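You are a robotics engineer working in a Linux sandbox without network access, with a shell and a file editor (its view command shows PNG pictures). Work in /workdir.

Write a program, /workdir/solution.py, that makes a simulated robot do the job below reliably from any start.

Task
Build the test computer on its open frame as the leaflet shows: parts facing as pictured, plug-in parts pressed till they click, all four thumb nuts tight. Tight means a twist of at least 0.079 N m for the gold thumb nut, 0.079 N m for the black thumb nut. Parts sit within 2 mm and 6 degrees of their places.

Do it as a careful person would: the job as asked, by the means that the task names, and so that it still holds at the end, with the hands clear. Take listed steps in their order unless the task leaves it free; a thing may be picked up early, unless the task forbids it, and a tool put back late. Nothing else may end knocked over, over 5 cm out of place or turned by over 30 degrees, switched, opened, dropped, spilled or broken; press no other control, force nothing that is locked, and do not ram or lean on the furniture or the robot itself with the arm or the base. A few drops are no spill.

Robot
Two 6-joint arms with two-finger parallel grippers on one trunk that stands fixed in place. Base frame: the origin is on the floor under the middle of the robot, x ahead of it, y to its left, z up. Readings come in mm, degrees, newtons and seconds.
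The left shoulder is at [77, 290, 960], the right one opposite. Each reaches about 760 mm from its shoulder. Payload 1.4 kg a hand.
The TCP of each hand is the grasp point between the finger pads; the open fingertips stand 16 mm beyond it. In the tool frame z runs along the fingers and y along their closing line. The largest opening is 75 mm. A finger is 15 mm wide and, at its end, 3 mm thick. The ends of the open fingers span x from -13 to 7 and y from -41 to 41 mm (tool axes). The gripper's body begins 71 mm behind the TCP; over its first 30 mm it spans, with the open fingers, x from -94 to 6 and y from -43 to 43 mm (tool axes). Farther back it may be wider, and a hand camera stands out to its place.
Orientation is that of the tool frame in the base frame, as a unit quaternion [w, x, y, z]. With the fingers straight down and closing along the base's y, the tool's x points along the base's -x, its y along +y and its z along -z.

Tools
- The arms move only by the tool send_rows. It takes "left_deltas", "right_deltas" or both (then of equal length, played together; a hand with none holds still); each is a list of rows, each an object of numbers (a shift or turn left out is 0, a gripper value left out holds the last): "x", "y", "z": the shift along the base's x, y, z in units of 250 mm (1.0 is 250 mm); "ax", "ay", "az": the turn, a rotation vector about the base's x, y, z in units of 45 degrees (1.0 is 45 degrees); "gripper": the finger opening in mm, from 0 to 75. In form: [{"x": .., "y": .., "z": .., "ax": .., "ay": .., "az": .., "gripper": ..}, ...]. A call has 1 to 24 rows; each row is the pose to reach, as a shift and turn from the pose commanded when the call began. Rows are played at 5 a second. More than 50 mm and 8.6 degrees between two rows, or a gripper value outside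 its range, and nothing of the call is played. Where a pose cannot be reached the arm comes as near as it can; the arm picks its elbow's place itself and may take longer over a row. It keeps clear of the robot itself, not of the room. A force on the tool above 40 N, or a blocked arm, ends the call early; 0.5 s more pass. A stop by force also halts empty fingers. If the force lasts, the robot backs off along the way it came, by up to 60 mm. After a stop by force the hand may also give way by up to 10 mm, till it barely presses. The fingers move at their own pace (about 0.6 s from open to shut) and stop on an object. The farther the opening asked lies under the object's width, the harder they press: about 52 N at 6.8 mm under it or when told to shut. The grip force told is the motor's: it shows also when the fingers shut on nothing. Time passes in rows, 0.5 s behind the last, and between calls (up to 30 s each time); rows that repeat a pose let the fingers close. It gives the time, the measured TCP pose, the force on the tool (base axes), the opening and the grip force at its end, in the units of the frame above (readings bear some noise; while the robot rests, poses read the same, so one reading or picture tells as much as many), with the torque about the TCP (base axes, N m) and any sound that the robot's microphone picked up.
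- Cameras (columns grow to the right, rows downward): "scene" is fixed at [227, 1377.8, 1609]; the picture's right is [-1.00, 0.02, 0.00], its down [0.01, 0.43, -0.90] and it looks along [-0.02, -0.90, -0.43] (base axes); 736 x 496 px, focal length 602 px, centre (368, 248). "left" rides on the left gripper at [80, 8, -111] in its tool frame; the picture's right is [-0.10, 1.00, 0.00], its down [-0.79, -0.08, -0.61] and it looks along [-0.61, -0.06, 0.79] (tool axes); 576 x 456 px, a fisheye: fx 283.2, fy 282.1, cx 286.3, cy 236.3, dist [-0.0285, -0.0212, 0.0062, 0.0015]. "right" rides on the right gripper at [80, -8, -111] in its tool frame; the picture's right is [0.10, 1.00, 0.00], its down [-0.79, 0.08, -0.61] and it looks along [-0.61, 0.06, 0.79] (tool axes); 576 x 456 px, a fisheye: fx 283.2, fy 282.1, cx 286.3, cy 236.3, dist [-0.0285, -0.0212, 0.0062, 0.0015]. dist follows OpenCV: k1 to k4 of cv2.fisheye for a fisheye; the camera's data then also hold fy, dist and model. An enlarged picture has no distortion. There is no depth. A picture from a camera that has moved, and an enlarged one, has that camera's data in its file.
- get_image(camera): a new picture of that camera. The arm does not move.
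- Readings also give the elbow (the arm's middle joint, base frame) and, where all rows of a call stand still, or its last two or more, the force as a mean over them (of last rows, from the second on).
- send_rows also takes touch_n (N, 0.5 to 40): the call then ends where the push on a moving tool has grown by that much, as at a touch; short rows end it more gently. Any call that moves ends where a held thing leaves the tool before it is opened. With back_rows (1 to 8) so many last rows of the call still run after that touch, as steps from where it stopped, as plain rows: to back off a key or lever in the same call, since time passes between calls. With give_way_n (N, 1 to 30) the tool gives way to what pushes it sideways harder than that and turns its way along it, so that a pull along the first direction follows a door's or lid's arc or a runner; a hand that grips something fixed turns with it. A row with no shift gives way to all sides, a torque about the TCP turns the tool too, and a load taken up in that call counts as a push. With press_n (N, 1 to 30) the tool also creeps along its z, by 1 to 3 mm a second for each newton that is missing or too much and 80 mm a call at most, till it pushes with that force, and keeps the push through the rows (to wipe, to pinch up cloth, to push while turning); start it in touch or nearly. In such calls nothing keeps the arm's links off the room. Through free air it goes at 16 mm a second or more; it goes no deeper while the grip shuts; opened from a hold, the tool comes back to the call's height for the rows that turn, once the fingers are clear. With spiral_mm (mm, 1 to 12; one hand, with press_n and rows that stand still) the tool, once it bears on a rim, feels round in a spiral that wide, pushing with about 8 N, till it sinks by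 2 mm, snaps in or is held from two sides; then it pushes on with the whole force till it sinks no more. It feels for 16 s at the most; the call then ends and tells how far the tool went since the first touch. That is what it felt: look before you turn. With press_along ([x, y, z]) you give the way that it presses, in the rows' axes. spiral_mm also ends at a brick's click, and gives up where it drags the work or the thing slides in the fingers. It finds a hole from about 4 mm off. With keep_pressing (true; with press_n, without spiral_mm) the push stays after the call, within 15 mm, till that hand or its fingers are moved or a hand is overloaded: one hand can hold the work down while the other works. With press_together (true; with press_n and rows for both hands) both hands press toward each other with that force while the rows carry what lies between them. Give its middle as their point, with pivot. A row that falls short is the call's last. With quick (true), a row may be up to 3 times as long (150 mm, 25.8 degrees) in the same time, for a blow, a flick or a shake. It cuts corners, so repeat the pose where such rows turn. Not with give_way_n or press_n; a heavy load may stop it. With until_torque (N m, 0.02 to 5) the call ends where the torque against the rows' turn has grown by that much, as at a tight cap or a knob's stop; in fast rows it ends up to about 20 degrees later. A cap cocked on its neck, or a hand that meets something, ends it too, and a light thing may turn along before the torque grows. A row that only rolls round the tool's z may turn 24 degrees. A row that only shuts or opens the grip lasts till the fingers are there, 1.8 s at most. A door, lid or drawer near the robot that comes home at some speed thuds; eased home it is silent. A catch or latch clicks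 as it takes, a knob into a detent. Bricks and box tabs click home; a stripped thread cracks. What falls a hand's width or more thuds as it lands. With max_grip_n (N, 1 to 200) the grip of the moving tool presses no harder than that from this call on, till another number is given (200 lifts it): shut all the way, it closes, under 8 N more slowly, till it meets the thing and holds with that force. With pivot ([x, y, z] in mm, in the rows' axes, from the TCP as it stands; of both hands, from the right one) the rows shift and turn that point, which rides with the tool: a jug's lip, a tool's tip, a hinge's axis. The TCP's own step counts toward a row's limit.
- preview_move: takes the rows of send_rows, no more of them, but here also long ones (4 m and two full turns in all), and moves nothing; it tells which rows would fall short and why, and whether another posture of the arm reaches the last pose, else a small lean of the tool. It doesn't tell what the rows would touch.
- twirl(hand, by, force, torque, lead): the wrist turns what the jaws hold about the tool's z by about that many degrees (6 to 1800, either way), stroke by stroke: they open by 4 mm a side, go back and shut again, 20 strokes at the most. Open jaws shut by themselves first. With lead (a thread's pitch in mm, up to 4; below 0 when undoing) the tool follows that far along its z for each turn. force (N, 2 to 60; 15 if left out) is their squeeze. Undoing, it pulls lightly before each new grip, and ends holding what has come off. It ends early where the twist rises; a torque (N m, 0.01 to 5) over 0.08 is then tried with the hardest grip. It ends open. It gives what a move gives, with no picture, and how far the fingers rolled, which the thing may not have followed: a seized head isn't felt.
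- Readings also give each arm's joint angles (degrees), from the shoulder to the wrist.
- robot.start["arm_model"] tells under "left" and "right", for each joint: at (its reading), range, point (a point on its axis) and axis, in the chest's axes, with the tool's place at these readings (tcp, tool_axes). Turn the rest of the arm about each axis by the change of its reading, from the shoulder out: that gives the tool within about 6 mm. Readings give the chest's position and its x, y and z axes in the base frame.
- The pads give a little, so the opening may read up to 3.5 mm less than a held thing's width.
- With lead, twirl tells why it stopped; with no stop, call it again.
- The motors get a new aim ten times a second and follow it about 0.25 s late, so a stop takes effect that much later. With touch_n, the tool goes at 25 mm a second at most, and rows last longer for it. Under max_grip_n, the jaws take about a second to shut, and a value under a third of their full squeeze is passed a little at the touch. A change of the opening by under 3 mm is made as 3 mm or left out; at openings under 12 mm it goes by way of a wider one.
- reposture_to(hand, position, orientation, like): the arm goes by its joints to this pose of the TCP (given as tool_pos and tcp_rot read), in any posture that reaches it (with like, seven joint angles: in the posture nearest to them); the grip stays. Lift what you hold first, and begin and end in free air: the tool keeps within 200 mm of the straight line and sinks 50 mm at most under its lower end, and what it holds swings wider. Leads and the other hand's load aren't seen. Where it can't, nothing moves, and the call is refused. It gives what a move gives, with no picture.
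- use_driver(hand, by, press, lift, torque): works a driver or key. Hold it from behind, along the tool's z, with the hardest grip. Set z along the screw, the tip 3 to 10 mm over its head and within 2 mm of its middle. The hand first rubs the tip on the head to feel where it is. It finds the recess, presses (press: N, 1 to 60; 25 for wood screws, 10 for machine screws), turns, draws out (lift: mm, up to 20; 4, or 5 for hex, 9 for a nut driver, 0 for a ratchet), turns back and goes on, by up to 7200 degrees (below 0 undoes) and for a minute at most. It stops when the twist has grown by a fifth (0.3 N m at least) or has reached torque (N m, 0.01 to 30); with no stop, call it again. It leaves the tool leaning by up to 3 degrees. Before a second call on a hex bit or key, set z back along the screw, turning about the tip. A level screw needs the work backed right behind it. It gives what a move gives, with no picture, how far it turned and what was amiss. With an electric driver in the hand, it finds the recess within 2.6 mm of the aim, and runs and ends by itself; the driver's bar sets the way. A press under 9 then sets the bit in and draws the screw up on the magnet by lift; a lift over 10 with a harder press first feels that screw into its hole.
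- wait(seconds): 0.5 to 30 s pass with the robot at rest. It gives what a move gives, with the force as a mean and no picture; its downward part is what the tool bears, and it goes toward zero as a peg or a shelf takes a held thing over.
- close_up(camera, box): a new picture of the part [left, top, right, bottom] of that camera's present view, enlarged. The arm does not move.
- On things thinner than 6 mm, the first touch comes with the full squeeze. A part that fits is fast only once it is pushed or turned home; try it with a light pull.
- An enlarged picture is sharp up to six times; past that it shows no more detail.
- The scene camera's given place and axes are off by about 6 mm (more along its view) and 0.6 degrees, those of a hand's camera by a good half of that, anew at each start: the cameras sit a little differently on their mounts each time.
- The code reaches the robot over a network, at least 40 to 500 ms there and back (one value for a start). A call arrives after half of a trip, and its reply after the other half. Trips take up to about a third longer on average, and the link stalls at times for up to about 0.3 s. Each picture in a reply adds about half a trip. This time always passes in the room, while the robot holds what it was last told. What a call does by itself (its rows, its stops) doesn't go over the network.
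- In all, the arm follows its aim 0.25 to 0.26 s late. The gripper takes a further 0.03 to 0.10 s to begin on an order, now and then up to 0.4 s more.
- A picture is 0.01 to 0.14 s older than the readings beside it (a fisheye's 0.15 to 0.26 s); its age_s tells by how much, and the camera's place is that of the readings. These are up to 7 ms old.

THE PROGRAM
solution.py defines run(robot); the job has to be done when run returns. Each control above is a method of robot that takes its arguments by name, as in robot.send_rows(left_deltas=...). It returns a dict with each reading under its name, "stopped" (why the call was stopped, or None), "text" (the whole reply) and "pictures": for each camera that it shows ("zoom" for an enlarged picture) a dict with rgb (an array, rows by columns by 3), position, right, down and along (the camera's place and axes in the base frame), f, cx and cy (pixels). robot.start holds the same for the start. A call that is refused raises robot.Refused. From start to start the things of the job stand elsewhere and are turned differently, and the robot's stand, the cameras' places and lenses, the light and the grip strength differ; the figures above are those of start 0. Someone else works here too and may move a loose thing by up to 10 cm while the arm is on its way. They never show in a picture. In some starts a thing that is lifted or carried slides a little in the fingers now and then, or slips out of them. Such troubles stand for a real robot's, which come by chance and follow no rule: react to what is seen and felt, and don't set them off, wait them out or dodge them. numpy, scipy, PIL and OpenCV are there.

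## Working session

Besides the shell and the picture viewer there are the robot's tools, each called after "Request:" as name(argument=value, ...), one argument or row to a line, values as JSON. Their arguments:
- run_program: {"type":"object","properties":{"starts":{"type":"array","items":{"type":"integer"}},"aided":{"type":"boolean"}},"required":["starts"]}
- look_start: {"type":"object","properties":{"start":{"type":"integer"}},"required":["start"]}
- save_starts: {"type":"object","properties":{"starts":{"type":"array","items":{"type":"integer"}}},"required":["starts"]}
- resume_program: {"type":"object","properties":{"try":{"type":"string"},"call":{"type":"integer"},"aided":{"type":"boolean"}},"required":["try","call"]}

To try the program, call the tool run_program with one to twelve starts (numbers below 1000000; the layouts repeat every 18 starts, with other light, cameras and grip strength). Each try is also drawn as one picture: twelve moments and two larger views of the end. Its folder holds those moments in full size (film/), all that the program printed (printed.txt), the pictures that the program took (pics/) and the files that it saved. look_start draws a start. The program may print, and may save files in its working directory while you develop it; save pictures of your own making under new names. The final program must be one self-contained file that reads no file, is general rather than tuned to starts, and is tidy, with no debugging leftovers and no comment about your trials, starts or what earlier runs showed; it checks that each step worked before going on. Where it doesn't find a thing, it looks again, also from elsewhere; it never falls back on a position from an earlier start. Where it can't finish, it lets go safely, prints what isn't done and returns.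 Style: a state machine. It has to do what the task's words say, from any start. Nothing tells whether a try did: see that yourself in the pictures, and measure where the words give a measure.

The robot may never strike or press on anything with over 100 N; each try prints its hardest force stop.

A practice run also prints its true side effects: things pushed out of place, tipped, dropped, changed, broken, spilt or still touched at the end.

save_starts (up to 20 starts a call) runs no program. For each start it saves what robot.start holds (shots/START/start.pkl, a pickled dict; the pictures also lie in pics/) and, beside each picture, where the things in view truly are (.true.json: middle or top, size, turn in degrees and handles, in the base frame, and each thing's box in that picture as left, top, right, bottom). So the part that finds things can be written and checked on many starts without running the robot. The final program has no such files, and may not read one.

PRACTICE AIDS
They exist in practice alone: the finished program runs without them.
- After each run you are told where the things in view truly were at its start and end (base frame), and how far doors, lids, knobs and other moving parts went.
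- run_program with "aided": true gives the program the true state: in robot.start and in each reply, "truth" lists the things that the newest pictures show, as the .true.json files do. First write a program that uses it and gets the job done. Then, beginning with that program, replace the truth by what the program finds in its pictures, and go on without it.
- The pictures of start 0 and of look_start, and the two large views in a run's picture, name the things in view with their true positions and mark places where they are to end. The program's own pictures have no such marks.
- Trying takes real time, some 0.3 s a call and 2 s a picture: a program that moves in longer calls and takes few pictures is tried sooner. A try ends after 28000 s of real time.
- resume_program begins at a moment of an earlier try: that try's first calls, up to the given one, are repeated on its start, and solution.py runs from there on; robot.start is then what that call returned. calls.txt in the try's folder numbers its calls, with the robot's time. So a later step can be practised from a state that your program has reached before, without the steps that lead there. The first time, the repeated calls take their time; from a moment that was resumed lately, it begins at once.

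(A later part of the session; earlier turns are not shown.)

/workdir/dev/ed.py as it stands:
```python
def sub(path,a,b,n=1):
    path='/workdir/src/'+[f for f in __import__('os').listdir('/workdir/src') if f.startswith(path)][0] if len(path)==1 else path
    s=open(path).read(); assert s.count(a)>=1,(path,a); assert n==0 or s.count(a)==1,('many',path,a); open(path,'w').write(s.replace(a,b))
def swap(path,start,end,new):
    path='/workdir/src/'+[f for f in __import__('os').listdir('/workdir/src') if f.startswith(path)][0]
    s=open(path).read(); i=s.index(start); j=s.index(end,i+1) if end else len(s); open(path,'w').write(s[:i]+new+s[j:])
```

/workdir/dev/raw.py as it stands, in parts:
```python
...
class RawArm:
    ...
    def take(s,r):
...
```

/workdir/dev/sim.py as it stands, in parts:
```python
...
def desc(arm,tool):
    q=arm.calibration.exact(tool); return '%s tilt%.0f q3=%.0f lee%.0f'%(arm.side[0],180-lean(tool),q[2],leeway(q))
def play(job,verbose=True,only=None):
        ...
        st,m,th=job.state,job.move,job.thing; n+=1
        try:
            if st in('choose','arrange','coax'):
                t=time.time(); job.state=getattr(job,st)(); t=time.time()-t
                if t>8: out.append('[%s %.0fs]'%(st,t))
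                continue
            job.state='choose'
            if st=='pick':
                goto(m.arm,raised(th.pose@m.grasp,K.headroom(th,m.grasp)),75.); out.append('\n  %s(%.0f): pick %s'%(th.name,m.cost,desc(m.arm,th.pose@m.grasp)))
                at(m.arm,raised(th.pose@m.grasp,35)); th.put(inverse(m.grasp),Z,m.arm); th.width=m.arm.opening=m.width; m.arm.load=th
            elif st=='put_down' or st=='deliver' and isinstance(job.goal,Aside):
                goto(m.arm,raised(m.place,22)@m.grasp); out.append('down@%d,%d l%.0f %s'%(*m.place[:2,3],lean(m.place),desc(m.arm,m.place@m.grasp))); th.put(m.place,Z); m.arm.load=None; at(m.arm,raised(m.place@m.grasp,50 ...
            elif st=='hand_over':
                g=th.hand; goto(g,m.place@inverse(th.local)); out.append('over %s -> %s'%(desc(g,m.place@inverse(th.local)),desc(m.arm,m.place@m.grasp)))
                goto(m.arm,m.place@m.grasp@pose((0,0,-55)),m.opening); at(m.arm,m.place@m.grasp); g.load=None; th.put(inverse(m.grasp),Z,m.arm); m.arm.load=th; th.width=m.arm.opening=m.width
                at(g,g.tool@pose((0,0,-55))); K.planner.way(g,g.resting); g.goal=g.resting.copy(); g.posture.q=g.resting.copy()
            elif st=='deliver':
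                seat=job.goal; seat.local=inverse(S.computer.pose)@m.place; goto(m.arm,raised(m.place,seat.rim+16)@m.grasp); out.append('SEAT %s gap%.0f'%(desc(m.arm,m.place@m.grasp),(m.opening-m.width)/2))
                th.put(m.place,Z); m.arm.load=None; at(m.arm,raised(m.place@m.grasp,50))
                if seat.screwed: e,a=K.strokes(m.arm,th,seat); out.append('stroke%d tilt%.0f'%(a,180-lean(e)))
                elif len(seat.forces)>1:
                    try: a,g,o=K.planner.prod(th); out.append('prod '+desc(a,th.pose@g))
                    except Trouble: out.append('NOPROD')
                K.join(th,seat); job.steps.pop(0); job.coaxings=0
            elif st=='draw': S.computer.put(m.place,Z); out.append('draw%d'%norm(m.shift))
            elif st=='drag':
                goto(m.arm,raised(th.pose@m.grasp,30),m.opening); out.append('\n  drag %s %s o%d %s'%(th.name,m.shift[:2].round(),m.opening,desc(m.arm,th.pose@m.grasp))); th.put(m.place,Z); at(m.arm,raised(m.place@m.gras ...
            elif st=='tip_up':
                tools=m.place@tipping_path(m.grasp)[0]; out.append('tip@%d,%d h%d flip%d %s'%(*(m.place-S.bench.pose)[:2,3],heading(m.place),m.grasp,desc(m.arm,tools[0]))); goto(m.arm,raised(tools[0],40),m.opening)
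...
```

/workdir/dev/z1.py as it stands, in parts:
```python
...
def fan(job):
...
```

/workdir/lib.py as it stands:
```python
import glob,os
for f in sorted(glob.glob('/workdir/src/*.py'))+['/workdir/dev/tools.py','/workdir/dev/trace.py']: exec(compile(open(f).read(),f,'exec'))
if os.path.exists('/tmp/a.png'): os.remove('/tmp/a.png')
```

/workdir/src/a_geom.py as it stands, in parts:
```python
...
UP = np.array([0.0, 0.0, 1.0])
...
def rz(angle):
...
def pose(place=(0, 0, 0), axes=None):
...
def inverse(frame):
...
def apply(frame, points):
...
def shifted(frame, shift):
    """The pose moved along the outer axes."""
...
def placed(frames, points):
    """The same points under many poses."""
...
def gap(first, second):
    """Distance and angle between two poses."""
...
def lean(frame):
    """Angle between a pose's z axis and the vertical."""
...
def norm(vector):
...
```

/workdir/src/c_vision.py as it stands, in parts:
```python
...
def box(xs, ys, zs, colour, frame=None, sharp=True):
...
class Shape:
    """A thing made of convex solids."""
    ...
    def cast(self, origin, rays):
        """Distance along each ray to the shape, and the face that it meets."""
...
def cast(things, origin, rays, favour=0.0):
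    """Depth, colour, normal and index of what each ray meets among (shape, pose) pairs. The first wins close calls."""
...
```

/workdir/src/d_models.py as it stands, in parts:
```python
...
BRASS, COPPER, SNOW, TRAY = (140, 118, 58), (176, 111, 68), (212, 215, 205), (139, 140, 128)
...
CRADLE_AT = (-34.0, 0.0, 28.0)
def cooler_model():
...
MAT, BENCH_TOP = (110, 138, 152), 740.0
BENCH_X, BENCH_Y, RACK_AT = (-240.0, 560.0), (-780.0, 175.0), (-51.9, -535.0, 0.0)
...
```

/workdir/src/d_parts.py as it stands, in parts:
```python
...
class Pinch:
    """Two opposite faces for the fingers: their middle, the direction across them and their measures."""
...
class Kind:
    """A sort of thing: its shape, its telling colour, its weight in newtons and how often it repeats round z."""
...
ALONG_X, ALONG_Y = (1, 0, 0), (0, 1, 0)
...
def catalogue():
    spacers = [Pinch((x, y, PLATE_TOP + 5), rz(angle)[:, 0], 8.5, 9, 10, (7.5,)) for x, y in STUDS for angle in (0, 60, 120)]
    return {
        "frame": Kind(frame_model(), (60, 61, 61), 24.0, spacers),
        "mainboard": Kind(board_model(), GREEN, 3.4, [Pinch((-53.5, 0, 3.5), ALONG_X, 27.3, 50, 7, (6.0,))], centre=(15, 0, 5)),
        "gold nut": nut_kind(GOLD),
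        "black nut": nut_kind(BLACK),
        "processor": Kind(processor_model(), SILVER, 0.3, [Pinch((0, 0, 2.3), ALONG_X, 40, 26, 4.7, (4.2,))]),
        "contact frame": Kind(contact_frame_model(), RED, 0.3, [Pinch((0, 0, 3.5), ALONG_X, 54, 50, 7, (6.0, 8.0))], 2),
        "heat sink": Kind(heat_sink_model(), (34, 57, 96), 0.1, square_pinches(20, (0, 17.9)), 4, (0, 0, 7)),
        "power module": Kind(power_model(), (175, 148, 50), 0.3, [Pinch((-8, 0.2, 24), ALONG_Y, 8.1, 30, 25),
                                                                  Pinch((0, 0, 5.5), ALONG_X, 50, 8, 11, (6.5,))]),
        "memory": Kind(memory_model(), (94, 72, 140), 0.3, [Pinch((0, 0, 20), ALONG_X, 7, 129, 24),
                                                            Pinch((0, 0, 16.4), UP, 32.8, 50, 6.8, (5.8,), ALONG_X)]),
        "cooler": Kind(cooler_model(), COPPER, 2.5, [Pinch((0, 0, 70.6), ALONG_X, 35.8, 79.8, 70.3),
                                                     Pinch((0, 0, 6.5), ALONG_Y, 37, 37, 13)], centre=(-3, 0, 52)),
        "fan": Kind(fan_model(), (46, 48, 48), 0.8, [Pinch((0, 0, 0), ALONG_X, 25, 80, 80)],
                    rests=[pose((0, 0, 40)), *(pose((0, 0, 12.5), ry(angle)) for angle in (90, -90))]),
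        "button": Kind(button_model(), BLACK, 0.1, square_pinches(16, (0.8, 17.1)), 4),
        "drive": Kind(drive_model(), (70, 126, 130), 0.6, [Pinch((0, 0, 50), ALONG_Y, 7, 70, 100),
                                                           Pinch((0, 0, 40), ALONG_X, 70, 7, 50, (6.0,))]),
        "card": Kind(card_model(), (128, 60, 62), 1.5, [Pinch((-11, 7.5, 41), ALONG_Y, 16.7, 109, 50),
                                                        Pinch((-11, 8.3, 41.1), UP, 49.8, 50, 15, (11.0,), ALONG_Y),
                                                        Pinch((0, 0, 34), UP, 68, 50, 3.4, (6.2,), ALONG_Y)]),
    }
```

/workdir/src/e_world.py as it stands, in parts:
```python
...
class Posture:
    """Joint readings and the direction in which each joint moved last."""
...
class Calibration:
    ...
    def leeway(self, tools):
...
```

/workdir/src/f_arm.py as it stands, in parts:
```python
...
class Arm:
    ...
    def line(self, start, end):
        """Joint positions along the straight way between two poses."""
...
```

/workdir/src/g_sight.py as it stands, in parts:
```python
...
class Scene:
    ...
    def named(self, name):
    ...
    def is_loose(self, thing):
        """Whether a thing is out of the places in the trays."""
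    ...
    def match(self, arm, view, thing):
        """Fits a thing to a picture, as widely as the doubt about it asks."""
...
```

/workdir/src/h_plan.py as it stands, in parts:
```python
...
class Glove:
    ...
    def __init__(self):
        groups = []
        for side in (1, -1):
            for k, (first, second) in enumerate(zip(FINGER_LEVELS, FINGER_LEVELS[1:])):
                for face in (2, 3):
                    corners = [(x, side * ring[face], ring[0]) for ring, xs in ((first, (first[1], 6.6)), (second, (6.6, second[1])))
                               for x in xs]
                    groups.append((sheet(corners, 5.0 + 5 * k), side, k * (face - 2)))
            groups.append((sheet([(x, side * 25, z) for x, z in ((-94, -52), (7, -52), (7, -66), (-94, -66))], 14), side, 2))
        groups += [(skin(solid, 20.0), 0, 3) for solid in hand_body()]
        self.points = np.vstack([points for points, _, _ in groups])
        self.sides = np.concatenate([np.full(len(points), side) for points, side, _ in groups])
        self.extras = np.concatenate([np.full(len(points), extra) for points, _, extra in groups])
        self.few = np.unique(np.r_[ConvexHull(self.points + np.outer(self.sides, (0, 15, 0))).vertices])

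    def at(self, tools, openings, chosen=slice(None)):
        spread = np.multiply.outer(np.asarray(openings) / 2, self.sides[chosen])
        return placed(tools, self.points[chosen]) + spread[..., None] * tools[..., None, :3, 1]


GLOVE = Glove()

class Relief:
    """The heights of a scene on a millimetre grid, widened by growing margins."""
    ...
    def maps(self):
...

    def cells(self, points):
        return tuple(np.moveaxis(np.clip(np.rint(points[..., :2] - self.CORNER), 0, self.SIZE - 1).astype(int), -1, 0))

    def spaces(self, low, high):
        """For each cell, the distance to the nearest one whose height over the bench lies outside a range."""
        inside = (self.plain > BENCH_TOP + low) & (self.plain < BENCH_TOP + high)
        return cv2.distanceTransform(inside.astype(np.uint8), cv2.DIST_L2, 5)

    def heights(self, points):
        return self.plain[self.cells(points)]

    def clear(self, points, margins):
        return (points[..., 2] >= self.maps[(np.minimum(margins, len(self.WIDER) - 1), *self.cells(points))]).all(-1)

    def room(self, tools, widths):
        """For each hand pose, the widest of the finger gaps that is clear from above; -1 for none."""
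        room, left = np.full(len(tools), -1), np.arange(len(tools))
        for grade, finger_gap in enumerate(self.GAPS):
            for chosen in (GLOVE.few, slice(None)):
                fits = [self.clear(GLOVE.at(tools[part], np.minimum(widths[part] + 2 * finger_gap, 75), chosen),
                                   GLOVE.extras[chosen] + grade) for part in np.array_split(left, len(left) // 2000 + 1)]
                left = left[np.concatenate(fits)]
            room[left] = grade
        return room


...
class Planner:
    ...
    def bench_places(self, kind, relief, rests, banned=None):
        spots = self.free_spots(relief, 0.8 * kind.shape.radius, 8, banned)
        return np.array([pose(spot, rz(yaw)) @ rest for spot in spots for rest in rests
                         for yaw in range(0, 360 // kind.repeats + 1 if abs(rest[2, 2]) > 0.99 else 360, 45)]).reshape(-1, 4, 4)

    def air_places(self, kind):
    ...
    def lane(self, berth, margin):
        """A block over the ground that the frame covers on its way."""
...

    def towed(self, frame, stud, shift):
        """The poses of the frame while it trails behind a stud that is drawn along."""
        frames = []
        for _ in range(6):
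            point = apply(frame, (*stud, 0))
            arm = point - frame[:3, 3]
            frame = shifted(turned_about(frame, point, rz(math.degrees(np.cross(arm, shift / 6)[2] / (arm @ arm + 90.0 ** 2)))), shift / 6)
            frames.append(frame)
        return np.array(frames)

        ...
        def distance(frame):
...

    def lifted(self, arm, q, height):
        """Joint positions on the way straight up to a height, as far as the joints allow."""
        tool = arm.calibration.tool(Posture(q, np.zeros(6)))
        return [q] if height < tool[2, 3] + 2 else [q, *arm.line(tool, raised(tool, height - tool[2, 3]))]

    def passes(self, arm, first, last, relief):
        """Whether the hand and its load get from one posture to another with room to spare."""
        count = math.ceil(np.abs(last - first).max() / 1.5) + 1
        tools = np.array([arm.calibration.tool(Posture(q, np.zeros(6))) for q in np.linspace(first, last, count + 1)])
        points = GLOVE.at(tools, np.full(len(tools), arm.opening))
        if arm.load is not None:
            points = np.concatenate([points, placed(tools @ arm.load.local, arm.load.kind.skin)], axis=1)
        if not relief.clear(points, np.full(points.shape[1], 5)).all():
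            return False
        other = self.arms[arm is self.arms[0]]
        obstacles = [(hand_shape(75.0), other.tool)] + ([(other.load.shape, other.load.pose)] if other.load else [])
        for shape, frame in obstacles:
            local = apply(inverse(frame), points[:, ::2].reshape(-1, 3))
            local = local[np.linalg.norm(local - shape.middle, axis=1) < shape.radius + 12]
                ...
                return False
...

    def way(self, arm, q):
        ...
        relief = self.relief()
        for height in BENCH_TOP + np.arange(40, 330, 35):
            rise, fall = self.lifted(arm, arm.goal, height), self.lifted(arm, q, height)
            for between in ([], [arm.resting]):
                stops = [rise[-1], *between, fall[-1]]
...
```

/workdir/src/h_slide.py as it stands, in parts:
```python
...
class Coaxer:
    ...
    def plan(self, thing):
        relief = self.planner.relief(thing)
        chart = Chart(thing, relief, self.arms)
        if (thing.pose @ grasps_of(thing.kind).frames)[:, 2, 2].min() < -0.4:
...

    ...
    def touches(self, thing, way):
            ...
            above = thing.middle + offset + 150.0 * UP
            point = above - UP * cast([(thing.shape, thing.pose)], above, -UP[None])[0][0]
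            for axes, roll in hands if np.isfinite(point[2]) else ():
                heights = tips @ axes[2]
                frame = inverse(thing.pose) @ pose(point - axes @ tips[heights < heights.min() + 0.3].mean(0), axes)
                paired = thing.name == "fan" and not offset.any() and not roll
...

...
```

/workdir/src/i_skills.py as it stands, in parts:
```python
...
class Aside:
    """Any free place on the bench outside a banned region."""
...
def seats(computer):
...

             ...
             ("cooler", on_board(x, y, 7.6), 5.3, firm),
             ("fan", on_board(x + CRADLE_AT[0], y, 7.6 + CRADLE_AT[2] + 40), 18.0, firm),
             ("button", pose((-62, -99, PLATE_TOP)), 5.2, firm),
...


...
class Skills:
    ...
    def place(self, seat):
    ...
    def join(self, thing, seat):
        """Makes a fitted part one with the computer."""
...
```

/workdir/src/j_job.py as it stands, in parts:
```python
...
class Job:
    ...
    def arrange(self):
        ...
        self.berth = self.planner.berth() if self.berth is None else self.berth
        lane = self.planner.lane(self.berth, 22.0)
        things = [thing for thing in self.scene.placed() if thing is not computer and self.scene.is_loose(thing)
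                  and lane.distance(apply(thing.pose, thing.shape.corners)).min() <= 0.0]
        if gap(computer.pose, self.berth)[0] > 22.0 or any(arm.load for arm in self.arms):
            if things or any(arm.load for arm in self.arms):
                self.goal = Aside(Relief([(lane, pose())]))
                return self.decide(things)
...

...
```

```bash
cd /workdir && sed -i '/a.png/d' lib.py && cat > /tmp/e.py <<'EOF'
exec(open('dev/ed.py').read())
sub('i','''CRADLE_AT[2] + 40), 18.0, firm),''','''CRADLE_AT[2] + 40), 18.0, (), 10.0),''')
P='/workdir/src/h_slide.py'
sub(P,'''            point = above - UP * cast([(thing.shape, thing.pose)], above, -UP[None])[0][0]
            for axes, roll in hands if np.isfinite(point[2]) else ():
                heights = tips @ axes[2]
''','''            drop = cast([(thing.shape, thing.pose)], above, -UP[None])[0][0]
            for axes, roll in hands if np.isfinite(drop) else ():
                point, heights = above - drop * UP, tips @ axes[2]
''')
sub('/workdir/dev/sim.py',"elif len(seat.forces)>1:","elif len(seat.forces)!=1:")
EOF
python3 /tmp/e.py; export OMP_NUM_THREADS=1; (python3 dev/sim.py 17 & python3 -m cProfile -o /tmp/prof dev/sim.py 15; wait); cat /tmp/sim17.txt /tmp/sim15.txt; python3 -c "
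import pstats; pstats.Stats('/tmp/prof').sort_stats('cumtime').print_stats(22)" | tail -26 | cut -c1-130
```

```text
L17 122s frame@[441.  52.]

  gold nut(2): pick r tilt0 q3=109 lee44 down@420,-420 l0 r tilt0 q3=100 lee40 
  gold nut(2): pick l tilt0 q3=86 lee34 down@450,310 l0 l tilt0 q3=87 lee34 
  heat sink(3): pick r tilt15 q3=52 lee16 down@390,-440 l0 r tilt15 q3=114 lee47 
  cooler(17): pick l tilt56 q3=60 lee21 down@685,360 l118 l tilt47 q3=68 lee24 
  button(27): pick l tilt60 q3=138 lee24 down@389,70 l180 l tilt30 q3=76 lee29 
  button(8): pick r tilt0 q3=59 lee20 down@430,-389 l180 r tilt0 q3=100 lee41 [coax 15s] 
  drag fan [14. 36.] o54 r tilt0 q3=94 lee36 [coax 14s] 
  drag fan [ 5. 95.] o54 l tilt0 q3=89 lee35 [coax 13s] 
  drag fan [22. 33.] o54 l tilt0 q3=103 lee42 tip@-167,-104 h90 flip0 l tilt20 q3=73 lee26 
  fan(7): pick r tilt30 q3=44 lee5 down@500,-420 l0 r tilt30 q3=100 lee16 draw65 draw65 draw20 
  mainboard(6): pick l tilt15 q3=74 lee27 SEAT l tilt15 q3=73 lee26 gap5 
  gold nut(3): pick l tilt0 q3=96 lee39 SEAT l tilt0 q3=103 lee42 gap7 stroke220 tilt0 
  gold nut(4): pick r tilt15 q3=112 lee46 SEAT r tilt15 q3=95 lee38 gap7 stroke220 tilt0 
  processor(5): pick l tilt0 q3=112 lee26 SEAT l tilt0 q3=62 lee21 gap5 
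  contact frame(4): pick l tilt0 q3=109 lee41 SEAT l tilt0 q3=61 lee21 gap5 
  heat sink(8): pick r tilt30 q3=119 lee45 SEAT r tilt30 q3=58 lee19 gap3 prod l tilt0 q3=86 lee34 
  black nut(3): pick l tilt0 q3=119 lee46 SEAT l tilt0 q3=62 lee22 gap7 stroke220 tilt0 
  black nut(15): pick r tilt45 q3=37 lee9 SEAT r tilt45 q3=92 lee37 gap7 stroke220 tilt10 
  power module(2): pick r tilt15 q3=118 lee47 SEAT r tilt15 q3=76 lee28 gap7 prod r tilt10 q3=64 lee22 
  memory(3): pick r tilt15 q3=110 lee43 SEAT r tilt15 q3=61 lee21 gap7 prod l tilt0 q3=79 lee30 
  memory(5): pick r tilt15 q3=107 lee42 SEAT r tilt15 q3=68 lee24 gap3 prod l tilt0 q3=86 lee33 
  cooler(34): pick l tilt47 q3=68 lee24 over l tilt31 q3=74 lee27 -> r tilt47 q3=66 lee23 over r tilt44 q3=108 lee45 -> l tilt53 q3=114 lee28 SEAT l tilt15 q3=69 lee25 gap7 prod l tilt10 q3=59 lee20 [choose 8s] 
  fan(23): pick r tilt60 q3=105 lee19 [choose 9s] over r tilt48 q3=104 lee42 -> l tilt31 q3=92 lee34 
  !!! hand_over fan: no free way for the right arm 
  button(63): pick r tilt0 q3=100 lee41 down@419,-420 l180 r tilt0 q3=91 lee36 
  button(50): pick r tilt60 q3=153 lee12 down@420,-430 l90 r tilt30 q3=76 lee27 
  button(31): pick r tilt0 q3=100 lee40 down@430,-420 l90 r tilt0 q3=90 lee36 
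  button(18): pick r tilt60 q3=154 lee11 SEAT r tilt30 q3=123 lee2 gap7 prod r tilt0 q3=83 lee32 
  drive(3): pick r tilt15 q3=82 lee31 SEAT r tilt15 q3=79 lee30 gap7 prod r tilt10 q3=53 lee17 
  card(10): pick r tilt45 q3=125 lee40 SEAT r tilt45 q3=58 lee20 gap7 prod l tilt10 q3=82 lee31
L15 116s frame@[447.  37.]

  heat sink(2): pick r tilt0 q3=61 lee21 down@430,-410 l0 r tilt0 q3=98 lee40 
  gold nut(2): pick l tilt0 q3=89 lee35 down@450,310 l0 l tilt0 q3=97 lee39 
  black nut(4): pick r tilt30 q3=71 lee26 down@410,-450 l0 r tilt30 q3=113 lee46 draw65 
  drag black nut [-120.    6.] o0 r tilt30 q3=73 lee27 
  black nut(3): pick r tilt0 q3=93 lee20 down@380,-410 l0 r tilt0 q3=105 lee43 draw65 draw35 
  mainboard(7): pick l tilt0 q3=78 lee29 SEAT l tilt0 q3=83 lee32 gap7 
  gold nut(3): pick l tilt0 q3=116 lee48 SEAT l tilt0 q3=109 lee45 gap7 stroke220 tilt0 
  gold nut(4): pick l tilt0 q3=96 lee39 SEAT l tilt0 q3=59 lee20 gap7 stroke220 tilt0 
  processor(6): pick l tilt0 q3=112 lee26 SEAT l tilt0 q3=53 lee17 gap5 
  contact frame(5): pick l tilt0 q3=109 lee41 SEAT l tilt0 q3=53 lee17 gap5 
  heat sink(8): pick r tilt30 q3=108 lee38 SEAT r tilt30 q3=60 lee21 gap7 prod l tilt0 q3=75 lee28 
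  black nut(7): pick r tilt30 q3=119 lee46 SEAT r tilt30 q3=54 lee18 gap7 stroke120 tilt30 
  black nut(4): pick r tilt15 q3=119 lee46 SEAT r tilt15 q3=61 lee21 gap7 stroke220 tilt10 
  power module(2): pick r tilt15 q3=118 lee47 SEAT r tilt15 q3=77 lee29 gap7 prod r tilt10 q3=64 lee23 
  memory(3): pick r tilt15 q3=110 lee43 SEAT r tilt15 q3=66 lee23 gap7 prod l tilt0 q3=74 lee28 
  memory(5): pick r tilt3 q3=106 lee42 SEAT r tilt0 q3=66 lee23 gap3 prod l tilt0 q3=81 lee31 
  drag cooler [-24. -10.] o0 r tilt15 q3=56 lee18 
  drag cooler [-20. -15.] o0 r tilt15 q3=66 lee23 
  cooler(8): pick r tilt30 q3=43 lee12 SEAT r tilt30 q3=67 lee24 gap7 prod l tilt10 q3=52 lee16 
  drag fan [-36. -70.] o0 r tilt55 q3=53 lee17 
  drag fan [-30. -60.] o0 r tilt45 q3=51 lee16 
  drag fan [-20. -70.] o0 r tilt45 q3=46 lee14 
  drag fan [-30. -30.] o54 r tilt55 q3=53 lee17 
  drag fan [-40. -10.] o54 r tilt45 q3=60 lee21 
  drag fan [-125.    0.] o54 r tilt30 q3=53 lee17 [coax 10s] 
  drag fan [-55.   5.] o54 r tilt0 q3=72 lee26 tip@-111,-654 h90 flip-90 r tilt20 q3=60 lee20 [choose 10s] 
  fan(22): pick r tilt0 q3=80 lee31 [choose 8s] down@420,-420 l0 r tilt0 q3=105 lee16 
  fan(8): pick r tilt15 q3=103 lee42 SEAT r tilt15 q3=51 lee16 gap7 prod l tilt10 q3=66 lee24 
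  drag button [-10.  38.] o0 r tilt30 q3=56 lee19 
  drag button [-5. 40.] o0 r tilt30 q3=60 lee19 
  drag button [-40.  10.] o0 r tilt30 q3=54 lee17 
  drag button [-85.   0.] o0 r tilt30 q3=62 lee22 
  drag button [-60.   0.] o0 r tilt15 q3=73 lee27 
  drag button [-45.   0.] o0 r tilt15 q3=90 lee36 
  drag button [-60.   0.] o0 r tilt0 q3=85 lee33 
  drag button [60.  0.] o0 r tilt0 q3=105 lee43

   ncalls  tottime  percall  cumtime  percall filename:lineno(function)
    436/1    0.006    0.000  116.445  116.445 {built-in method builtins.exec}
        1    0.000    0.000  116.445  116.445 dev/sim.py:1(<module>)
        1    0.014    0.014  114.778  114.778 dev/sim.py:40(play)
       56    0.052    0.001   50.330    0.899 /workdir/src/j_job.py:56(decide)
      312    0.276    0.001   50.279    0.161 /workdir/src/h_plan.py:214(standing_costs)
       62    0.070    0.001   50.277    0.811 /workdir/src/h_plan.py:269(plan)
       19    0.027    0.001   47.945    2.523 /workdir/src/j_job.py:101(coax)
       19    0.006    0.000   47.918    2.522 /workdir/src/h_slide.py:62(plan)
      332    0.264    0.001   47.740    0.144 /workdir/src/h_plan.py:95(room)
       18    0.043    0.002   41.599    2.311 /workdir/src/h_slide.py:130(stroke)
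       60    0.001    0.000   39.686    0.661 /workdir/src/j_job.py:34(choose)
     2491    7.788    0.003   31.071    0.012 /workdir/src/h_plan.py:92(clear)
        7    0.017    0.002   19.916    2.845 /workdir/src/h_plan.py:309(detours)
     2541    8.109    0.003   19.369    0.008 /workdir/src/h_plan.py:39(at)
       54    2.730    0.051   18.830    0.349 /workdir/src/h_slide.py:114(touches)
     2839    9.619    0.003   16.350    0.006 /workdir/src/h_plan.py:81(cells)
        2    8.289    4.145   16.110    8.055 /workdir/src/h_plan.py:154(hands_apart)
       13    0.001    0.000   14.644    1.126 /workdir/src/j_job.py:64(arrange)
       36    0.002    0.000   14.256    0.396 /workdir/src/i_skills.py:18(options)
     3778   10.895    0.003   10.917    0.003 /workdir/src/a_geom.py:71(placed)
       55    0.070    0.001    9.999    0.182 dev/sim.py:42(goto)
```

```bash
cd /workdir && cat > /tmp/e.py <<'EOF'
exec(open('dev/ed.py').read())
sub('h','''        self.few = np.unique(np.r_[ConvexHull(self.points + np.outer(self.sides, (0, 15, 0))).vertices])

    def at(self, tools, openings, chosen=slice(None)):
        spread = np.multiply.outer(np.asarray(openings) / 2, self.sides[chosen])
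        return placed(tools, self.points[chosen]) + spread[..., None] * tools[..., None, :3, 1]
''','''        self.few = np.unique(np.r_[ConvexHull(self.points + np.outer(self.sides, (0, 15, 0))).vertices])
        self.basis = np.c_[self.points, np.ones(len(self.points)), self.sides / 2].T.astype(np.float32)

    def at(self, tools, openings, chosen=slice(None)):
        frames = np.concatenate([tools[:, :3], tools[:, :3, 1:2] * openings[:, None, None]], 2, dtype=np.float32)
        basis = self.basis[:, chosen]
        return (frames.reshape(-1, 5) @ basis).reshape(len(tools), 3, basis.shape[1]).swapaxes(1, 2)
''')
swap('h','    def cells(self, points):','    def spaces(','''    def cells(self, points):
        x, y = (np.clip(points[..., k] + float(0.5 - self.CORNER[k]), 0, float(self.SIZE[k] - 1)).astype(np.int32) for k in (0, 1))
        return x * int(self.SIZE[1]) + y

''')
sub('h','''        return self.plain[self.cells(points)]''','''        return self.plain.take(self.cells(points))''')
sub('h','''        return (points[..., 2] >= self.maps[(np.minimum(margins, len(self.WIDER) - 1), *self.cells(points))]).all(-1)''',
'''        layers = np.minimum(margins, len(self.WIDER) - 1).astype(np.int32) * self.plain.size
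        return (points[..., 2] >= self.maps.take(self.cells(points) + layers)).all(-1)''')
sub('h','len(left) // 2000 + 1','len(left) // 300 + 1')
sub('h','''        return np.array([pose(spot, rz(yaw)) @ rest for spot in spots for rest in rests
                         for yaw in range(0, 360 // kind.repeats + 1 if abs(rest[2, 2]) > 0.99 else 360, 45)]).reshape(-1, 4, 4)
''','''        return np.array([pose(spot, rz(yaw)) @ rest for spot in spots for rest in rests for yaw in range(0, 360, 45)]).reshape(-1, 4, 4)
''')
swap('h','    def lifted(self','    def passes(','''    def lifted(self, arm, q, height, aside):
        """Joint positions on the way up to a height, as far as the joints allow, and out from beside the other hand."""
        tool = arm.calibration.tool(Posture(q, np.zeros(6)))
        near = gap(tool, self.arms[arm is self.arms[0]].tool)[0] < 220
        shift = np.array([0.0, near * aside * arm.chain.mirror, max(height - tool[2, 3], 0.0)])
        return [q] if norm(shift) < 2 else [q, *arm.line(tool, shifted(tool, shift))]

''')
sub('h','''        for height in BENCH_TOP + np.arange(40, 330, 35):
            rise, fall = self.lifted(arm, arm.goal, height), self.lifted(arm, q, height)
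''','''        for aside, height in itertools.product((0, 60, 130), BENCH_TOP + np.arange(40, 330, 35)):
            rise, fall = self.lifted(arm, arm.goal, height, aside), self.lifted(arm, q, height, aside)
''')
P='/workdir/src/d_parts.py'
sub(P,'''        "cooler": Kind(cooler_model(), COPPER, 2.5, [Pinch((0, 0, 70.6), ALONG_X, 35.8, 79.8, 70.3),
                                                     Pinch((0, 0, 6.5), ALONG_Y, 37, 37, 13)], centre=(-3, 0, 52)),
''','''        "cooler": Kind(cooler_model(), COPPER, 2.5, cooler, centre=(-3, 0, 52)),
''')
sub(P,'''    return {
        "frame"''','''    cooler = [Pinch((0, 0, 70.6), ALONG_X, 35.8, 79.8, 70.3), Pinch((0, 0, 6.5), ALONG_Y, 37, 37, 13),
              Pinch((0, 0, 70.65), UP, 70.3, 24, 35.8, (7.0, 13.0), ALONG_X),
              *(Pinch((CRADLE_AT[0], side * 41.8, 36), ALONG_Y, 3, 26, 20, (10.0, 14.0, 18.0)) for side in (1, -1))]
    return {
        "frame"''')
swap('j','        lane = self.planner.lane(self.berth, 22.0)','        if gap(computer','''        lane = self.planner.lane(self.berth, 22.0)
        things = [thing for thing in self.scene.placed() if thing is not computer and self.scene.is_loose(thing)
                  and lane.distance(apply(thing.pose, thing.shape.corners)).min() <= (-22.0 if thing.shape.radius > 40 else 0.0)]
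''')
sub('j','''Aside(Relief([(lane, pose())]))''','''Aside(Relief([(lane, pose()), *self.planner.reserved()]))''')
sub('h','''    def towed(self''','''    def reserved(self):
        """The strip beside the rack, if a flat fan is yet to be tipped up there."""
        strip = Shape([box((-130, 130), (-250, -100), (0, 100), None, pose(RACK_AT), sharp=False)])
        return [(strip, self.scene.bench.pose) for fan in self.scene.named("fan") if fan.local is not None and lean(fan.pose) > 60]

    def towed(self''')
sub('/workdir/src/h_slide.py','''        relief = self.planner.relief(thing)
        chart''','''        if not self.scene.is_loose(thing):
            return None
        relief = self.planner.relief(thing)
        chart''')
sub('/workdir/dev/sim.py',"out.append('\\n  %s(%.0f): pick %s'%(th.name,m.cost,desc(m.arm,th.pose@m.grasp)))","out.append('\\n  %s(%.0f): pick w%.0f %s'%(th.name,m.cost,m.width,desc(m.arm,th.pose@m.grasp)))")
sub('/workdir/dev/sim.py',"out.append('over %s -> %s'%(desc(g,m.place@inverse(th.local)),","out.append('over %s -> w%.0f %s'%(desc(g,m.place@inverse(th.local)),m.width,")
sub('/workdir/dev/sim.py',"'%s tilt%.0f q3=%.0f lee%.0f'%(arm.side[0],180-lean(tool),q[2],leeway(q))","'%s%.0f/%.0f'%(arm.side[0],(180-lean(tool))*(-1 if tool[2,0]>0.02 else 1),q[2])")
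EOF
python3 /tmp/e.py; export OMP_NUM_THREADS=1; time (python3 dev/sim.py 17 16 0 & python3 dev/sim.py 15 13 9; wait); cat > sims.sh <<'EOF'
#!/bin/bash
# shows only the unusual lines of the plan tests
for s in $@; do python3 - $s <<'PY'
import sys,re
L=open('/tmp/sim%s.txt'%sys.argv[1]).read().split('\n'); print(L[0])
out=[]
for l in L[1:]:
    m=re.match(r'\s*([a-z ]+)\((\d+)\)',l)
    if l.strip() and (not m or int(m.group(2))>=8 or 'NOPROD' in l or m.group(1) in('cooler','fan')): out.append(l.strip())
print('   '+'\n   '.join(out).replace('\n   drag',' | drag'))
PY
done
EOF
chmod +x sims.sh; ./sims.sh 17 16 0 15 13 9
```

```text
L17 50s frame@[434.  60.]
   button(29): pick w16 r60/101 down@420,-420 l180 r-30/77 | drag fan [14. 36.] o54 r0/94 | drag fan [ 5. 95.] o54 l0/89 | drag fan [22. 33.] o54 l0/103 tip@-167,-104 h90 flip0 l-20/73 draw35 draw65 draw50
   heat sink(9): pick w20 r30/114 SEAT r30/57 gap3 prod l0/91 | drag black nut [-18.  11.] o0 l55/55
   black nut(13): pick w14 r45/48 SEAT r45/100 gap7 stroke220 tilt10 | drag cooler [-24.  11.] o0 r-15/56
   cooler(34): pick w37 l41/44 over l69/158 -> w36 r-61/106 SEAT r45/79 gap7 prod l10/65
   fan(5): pick w25 l0/104 SEAT l0/74 gap7 prod l10/76
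   button(52): pick w16 r0/100 down@399,-90 l180 r0/90
   button(39): pick w16 r60/144 down@420,-409 l90 r-30/111
   button(21): pick w16 r-30/77 down@400,-90 l0 r60/143
   card(10): pick w17 r45/125 SEAT r45/65 gap7 prod l10/88
L16 87s frame@[500.  99.]
   button(22): pick w16 l60/157 down@440,-20 l0 l-30/51
   mainboard(9): pick w27 l-15/52 SEAT l-15/49 gap5 | drag gold nut [ 3. 47.] o0 l0/108 | drag gold nut [ 0. 30.] o0 l0/103 | drag gold nut [ 30. -15.] o0 l0/100 | drag gold nut [30.  0.] o0 l0/94 | drag gold nut [-30.   0.] o0 l0/83 | drag gold nut [30.  0.] o0 l0/94 | drag gold nut [-30.   0.] o0 l0/83 | drag gold nut [30.  0.] o0 l0/94 | drag gold nut [-30.   0.] o0 l0/83 | drag gold nut [30.  0.] o0 l0/94 | drag gold nut [-30.   0.] o0 l0/83 | drag gold nut [30.  0.] o0 l0/94 | drag gold nut [-30.   0.] o0 l0/83 | drag gold nut [30.  0.] o0 l0/94 | drag gold nut [-30.   0.] o0 l0/83 | drag gold nut [30.  0.] o0 l0/94 | drag gold nut [-30.   0.] o0 l0/83 | drag gold nut [30.  0.] o0 l0/94 | drag gold nut [-30.   0.] o0 l0/83 | drag gold nut [30.  0.] o0 l0/94 | drag gold nut [-30.   0.] o0 l0/83 | drag gold nut [30.  0.] o0 l0/94 | drag gold nut [-30.   0.] o0 l0/83 | drag gold nut [30.  0.] o0 l0/94
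   !!! coax gold nut: the gold nut cannot be got hold of
   gold nut(23): pick w14 r0/93 down@430,-40 l0 r0/80
   gold nut(9): pick w14 l30/89 SEAT l30/57 gap7 stroke120 tilt20
   heat sink(8): pick w20 r30/113 SEAT r30/64 gap7 prod l20/61
L0 52s frame@[436. 144.]
   button(13): pick w16 r60/118 down@609,-140 l180 r-30/49 draw65
   !!! coax contact frame: the contact frame cannot be got hold of
   heat sink(9): pick w20 l30/44 SEAT l30/112 gap7 prod l0/93
   black nut(9): pick w14 l30/44 SEAT l30/105 gap7 stroke220 tilt0
   cooler(43): pick w37 r62/72 over r58/110 -> w36 l-45/85 over l48/105 -> w36 r-49/108 SEAT r45/58 gap7 prod l10/79 tip@-131,-654 h90 flip-90 r20/85 [choose 9s]
   fan(21): pick w25 r45/151 over r48/123 -> w25 l-37/102 SEAT l-15/69 gap7 prod l0/76
   button(59): pick w16 r-30/49 down@389,-349 l180 r-30/80
   button(42): pick w16 r60/155 down@397,-342 l90 r-30/79
   button(23): pick w16 r60/141 down@440,-310 l0 r-30/93
   card(19): pick w17 r60/137 over r36/104 -> w17 l-32/92 SEAT l0/86 gap7 prod l0/97
L15 61s frame@[447.  37.]
   drag black nut [-120.    6.] o0 r30/73
   heat sink(9): pick w20 r30/114 SEAT r30/60 gap7 prod l0/82
   !!! coax cooler: the cooler cannot be got hold of | drag fan [-36. -70.] o0 r55/53 | drag fan [-30. -60.] o0 r45/51 | drag fan [-20. -70.] o0 r45/46 | drag fan [-30. -30.] o54 r55/53 | drag fan [-40. -10.] o54 r45/60 | drag fan [-125.    0.] o54 r30/53 | drag fan [-55.   5.] o54 r0/72 tip@-111,-654 h90 flip-90 r20/60 [choose 9s]
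   fan(22): pick w25 r0/80 [choose 12s] down@420,-420 l0 r0/105
   fan(8): pick w25 r15/103 SEAT r15/51 gap7 prod l10/66 | drag button [-10.  38.] o0 r30/56 | drag button [-5. 40.] o0 r30/60 | drag button [-40.  10.] o0 r30/54 | drag button [-85.   0.] o0 r30/62 | drag button [-60.   0.] o0 r-15/73
   button(28): pick w16 r-30/47 SEAT r60/143 gap5 prod r0/82
   card(8): pick w17 r30/108 SEAT r30/48 gap7 prod l10/80
L13 60s frame@[439.  98.]
   heat sink(18): pick w20 r30/89 SEAT r30/34 gap5 prod l0/86 | drag cooler [ -1. -32.] o0 r45/60 | drag cooler [-30. -30.] o0 r45/60 | drag cooler [-95.   0.] o0 r30/56
   cooler(27): pick w37 r2/37 over r68/139 -> w36 l56/78 SEAT l-15/91 gap7 prod l10/70 | drag fan [ 2. 21.] o54 r0/95 | drag fan [-2.  7.] o54 r0/95 tip@-111,-654 h90 flip-90 r20/71
   fan(21): pick w25 r60/159 over r48/111 -> w25 l-31/92 SEAT l0/74 gap7 prod l10/82
   button(24): pick w16 r-30/83 down@430,-380 l0 r60/155
   card(16): pick w17 r60/139 SEAT r60/56 gap7 prod l0/92
L9 85s frame@[517.  56.]
   button(12): pick w16 r-45/87 down@610,-90 l180 r45/81 draw65
   button(11): pick w16 r30/53 down@520,-300 l180 r30/108 draw65
   mainboard(11): pick w27 l15/54 SEAT l15/64 gap7
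   gold nut(9): pick w14 l30/115 SEAT l30/60 gap7 stroke60 tilt20
   processor(12): pick w40 l15/96 SEAT l15/41 gap5
   contact frame(9): pick w54 l30/92 SEAT l30/72 gap5
   heat sink(24): pick w20 r30/71 down@470,-90 l0 r30/106
   heat sink(9): pick w20 l30/69 SEAT l30/58 gap3 prod l30/57
   black nut(10): pick w14 l30/88 SEAT l30/56 gap7 stroke120 tilt40
   power module(18): pick w8 r0/81 SEAT r0/40 gap7 prod l10/66
   memory(8): pick w7 r30/93 SEAT r30/54 gap7 prod l20/62
   memory(12): pick w7 r30/96 SEAT r30/45 gap3 prod l10/53 | drag cooler [-31.  56.] o0 r55/69
   cooler(40): pick w37 l59/60 over l56/101 -> w36 r53/103 over r-52/92 -> w36 l68/135 SEAT l30/73 gap7 prod l30/53 | drag fan [ 28. -17.] o0 r45/65 | drag fan [ 10. -30.] o0 r45/53 | drag fan [ -5. -50.] o0 r55/40 | drag fan [-30. -30.] o0 r55/53 | drag fan [-45. -15.] o54 r55/58 | drag fan [-125.    0.] o54 r45/68 | drag fan [-90.   5.] o54 r15/64 tip@-159,-654 h90 flip-90 r20/59 [choose 9s]
   fan(25): pick w25 r60/158 over r58/116 -> w25 l44/101 SEAT l30/72 gap7 prod l30/62
   button(58): pick w16 r30/108 down@489,-420 l180 r30/88
   button(43): pick w16 r60/138 down@430,-399 l90 r-30/108
   button(25): pick w16 r-30/76 down@470,-90 l0 r60/131
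   drive(24): pick w7 r60/123 [choose 8s] over r36/102 -> w7 l-32/93 SEAT l0/39 gap7 prod l10/59
real	3m26.490s
user	6m12.468s
sys	0m10.863s
```

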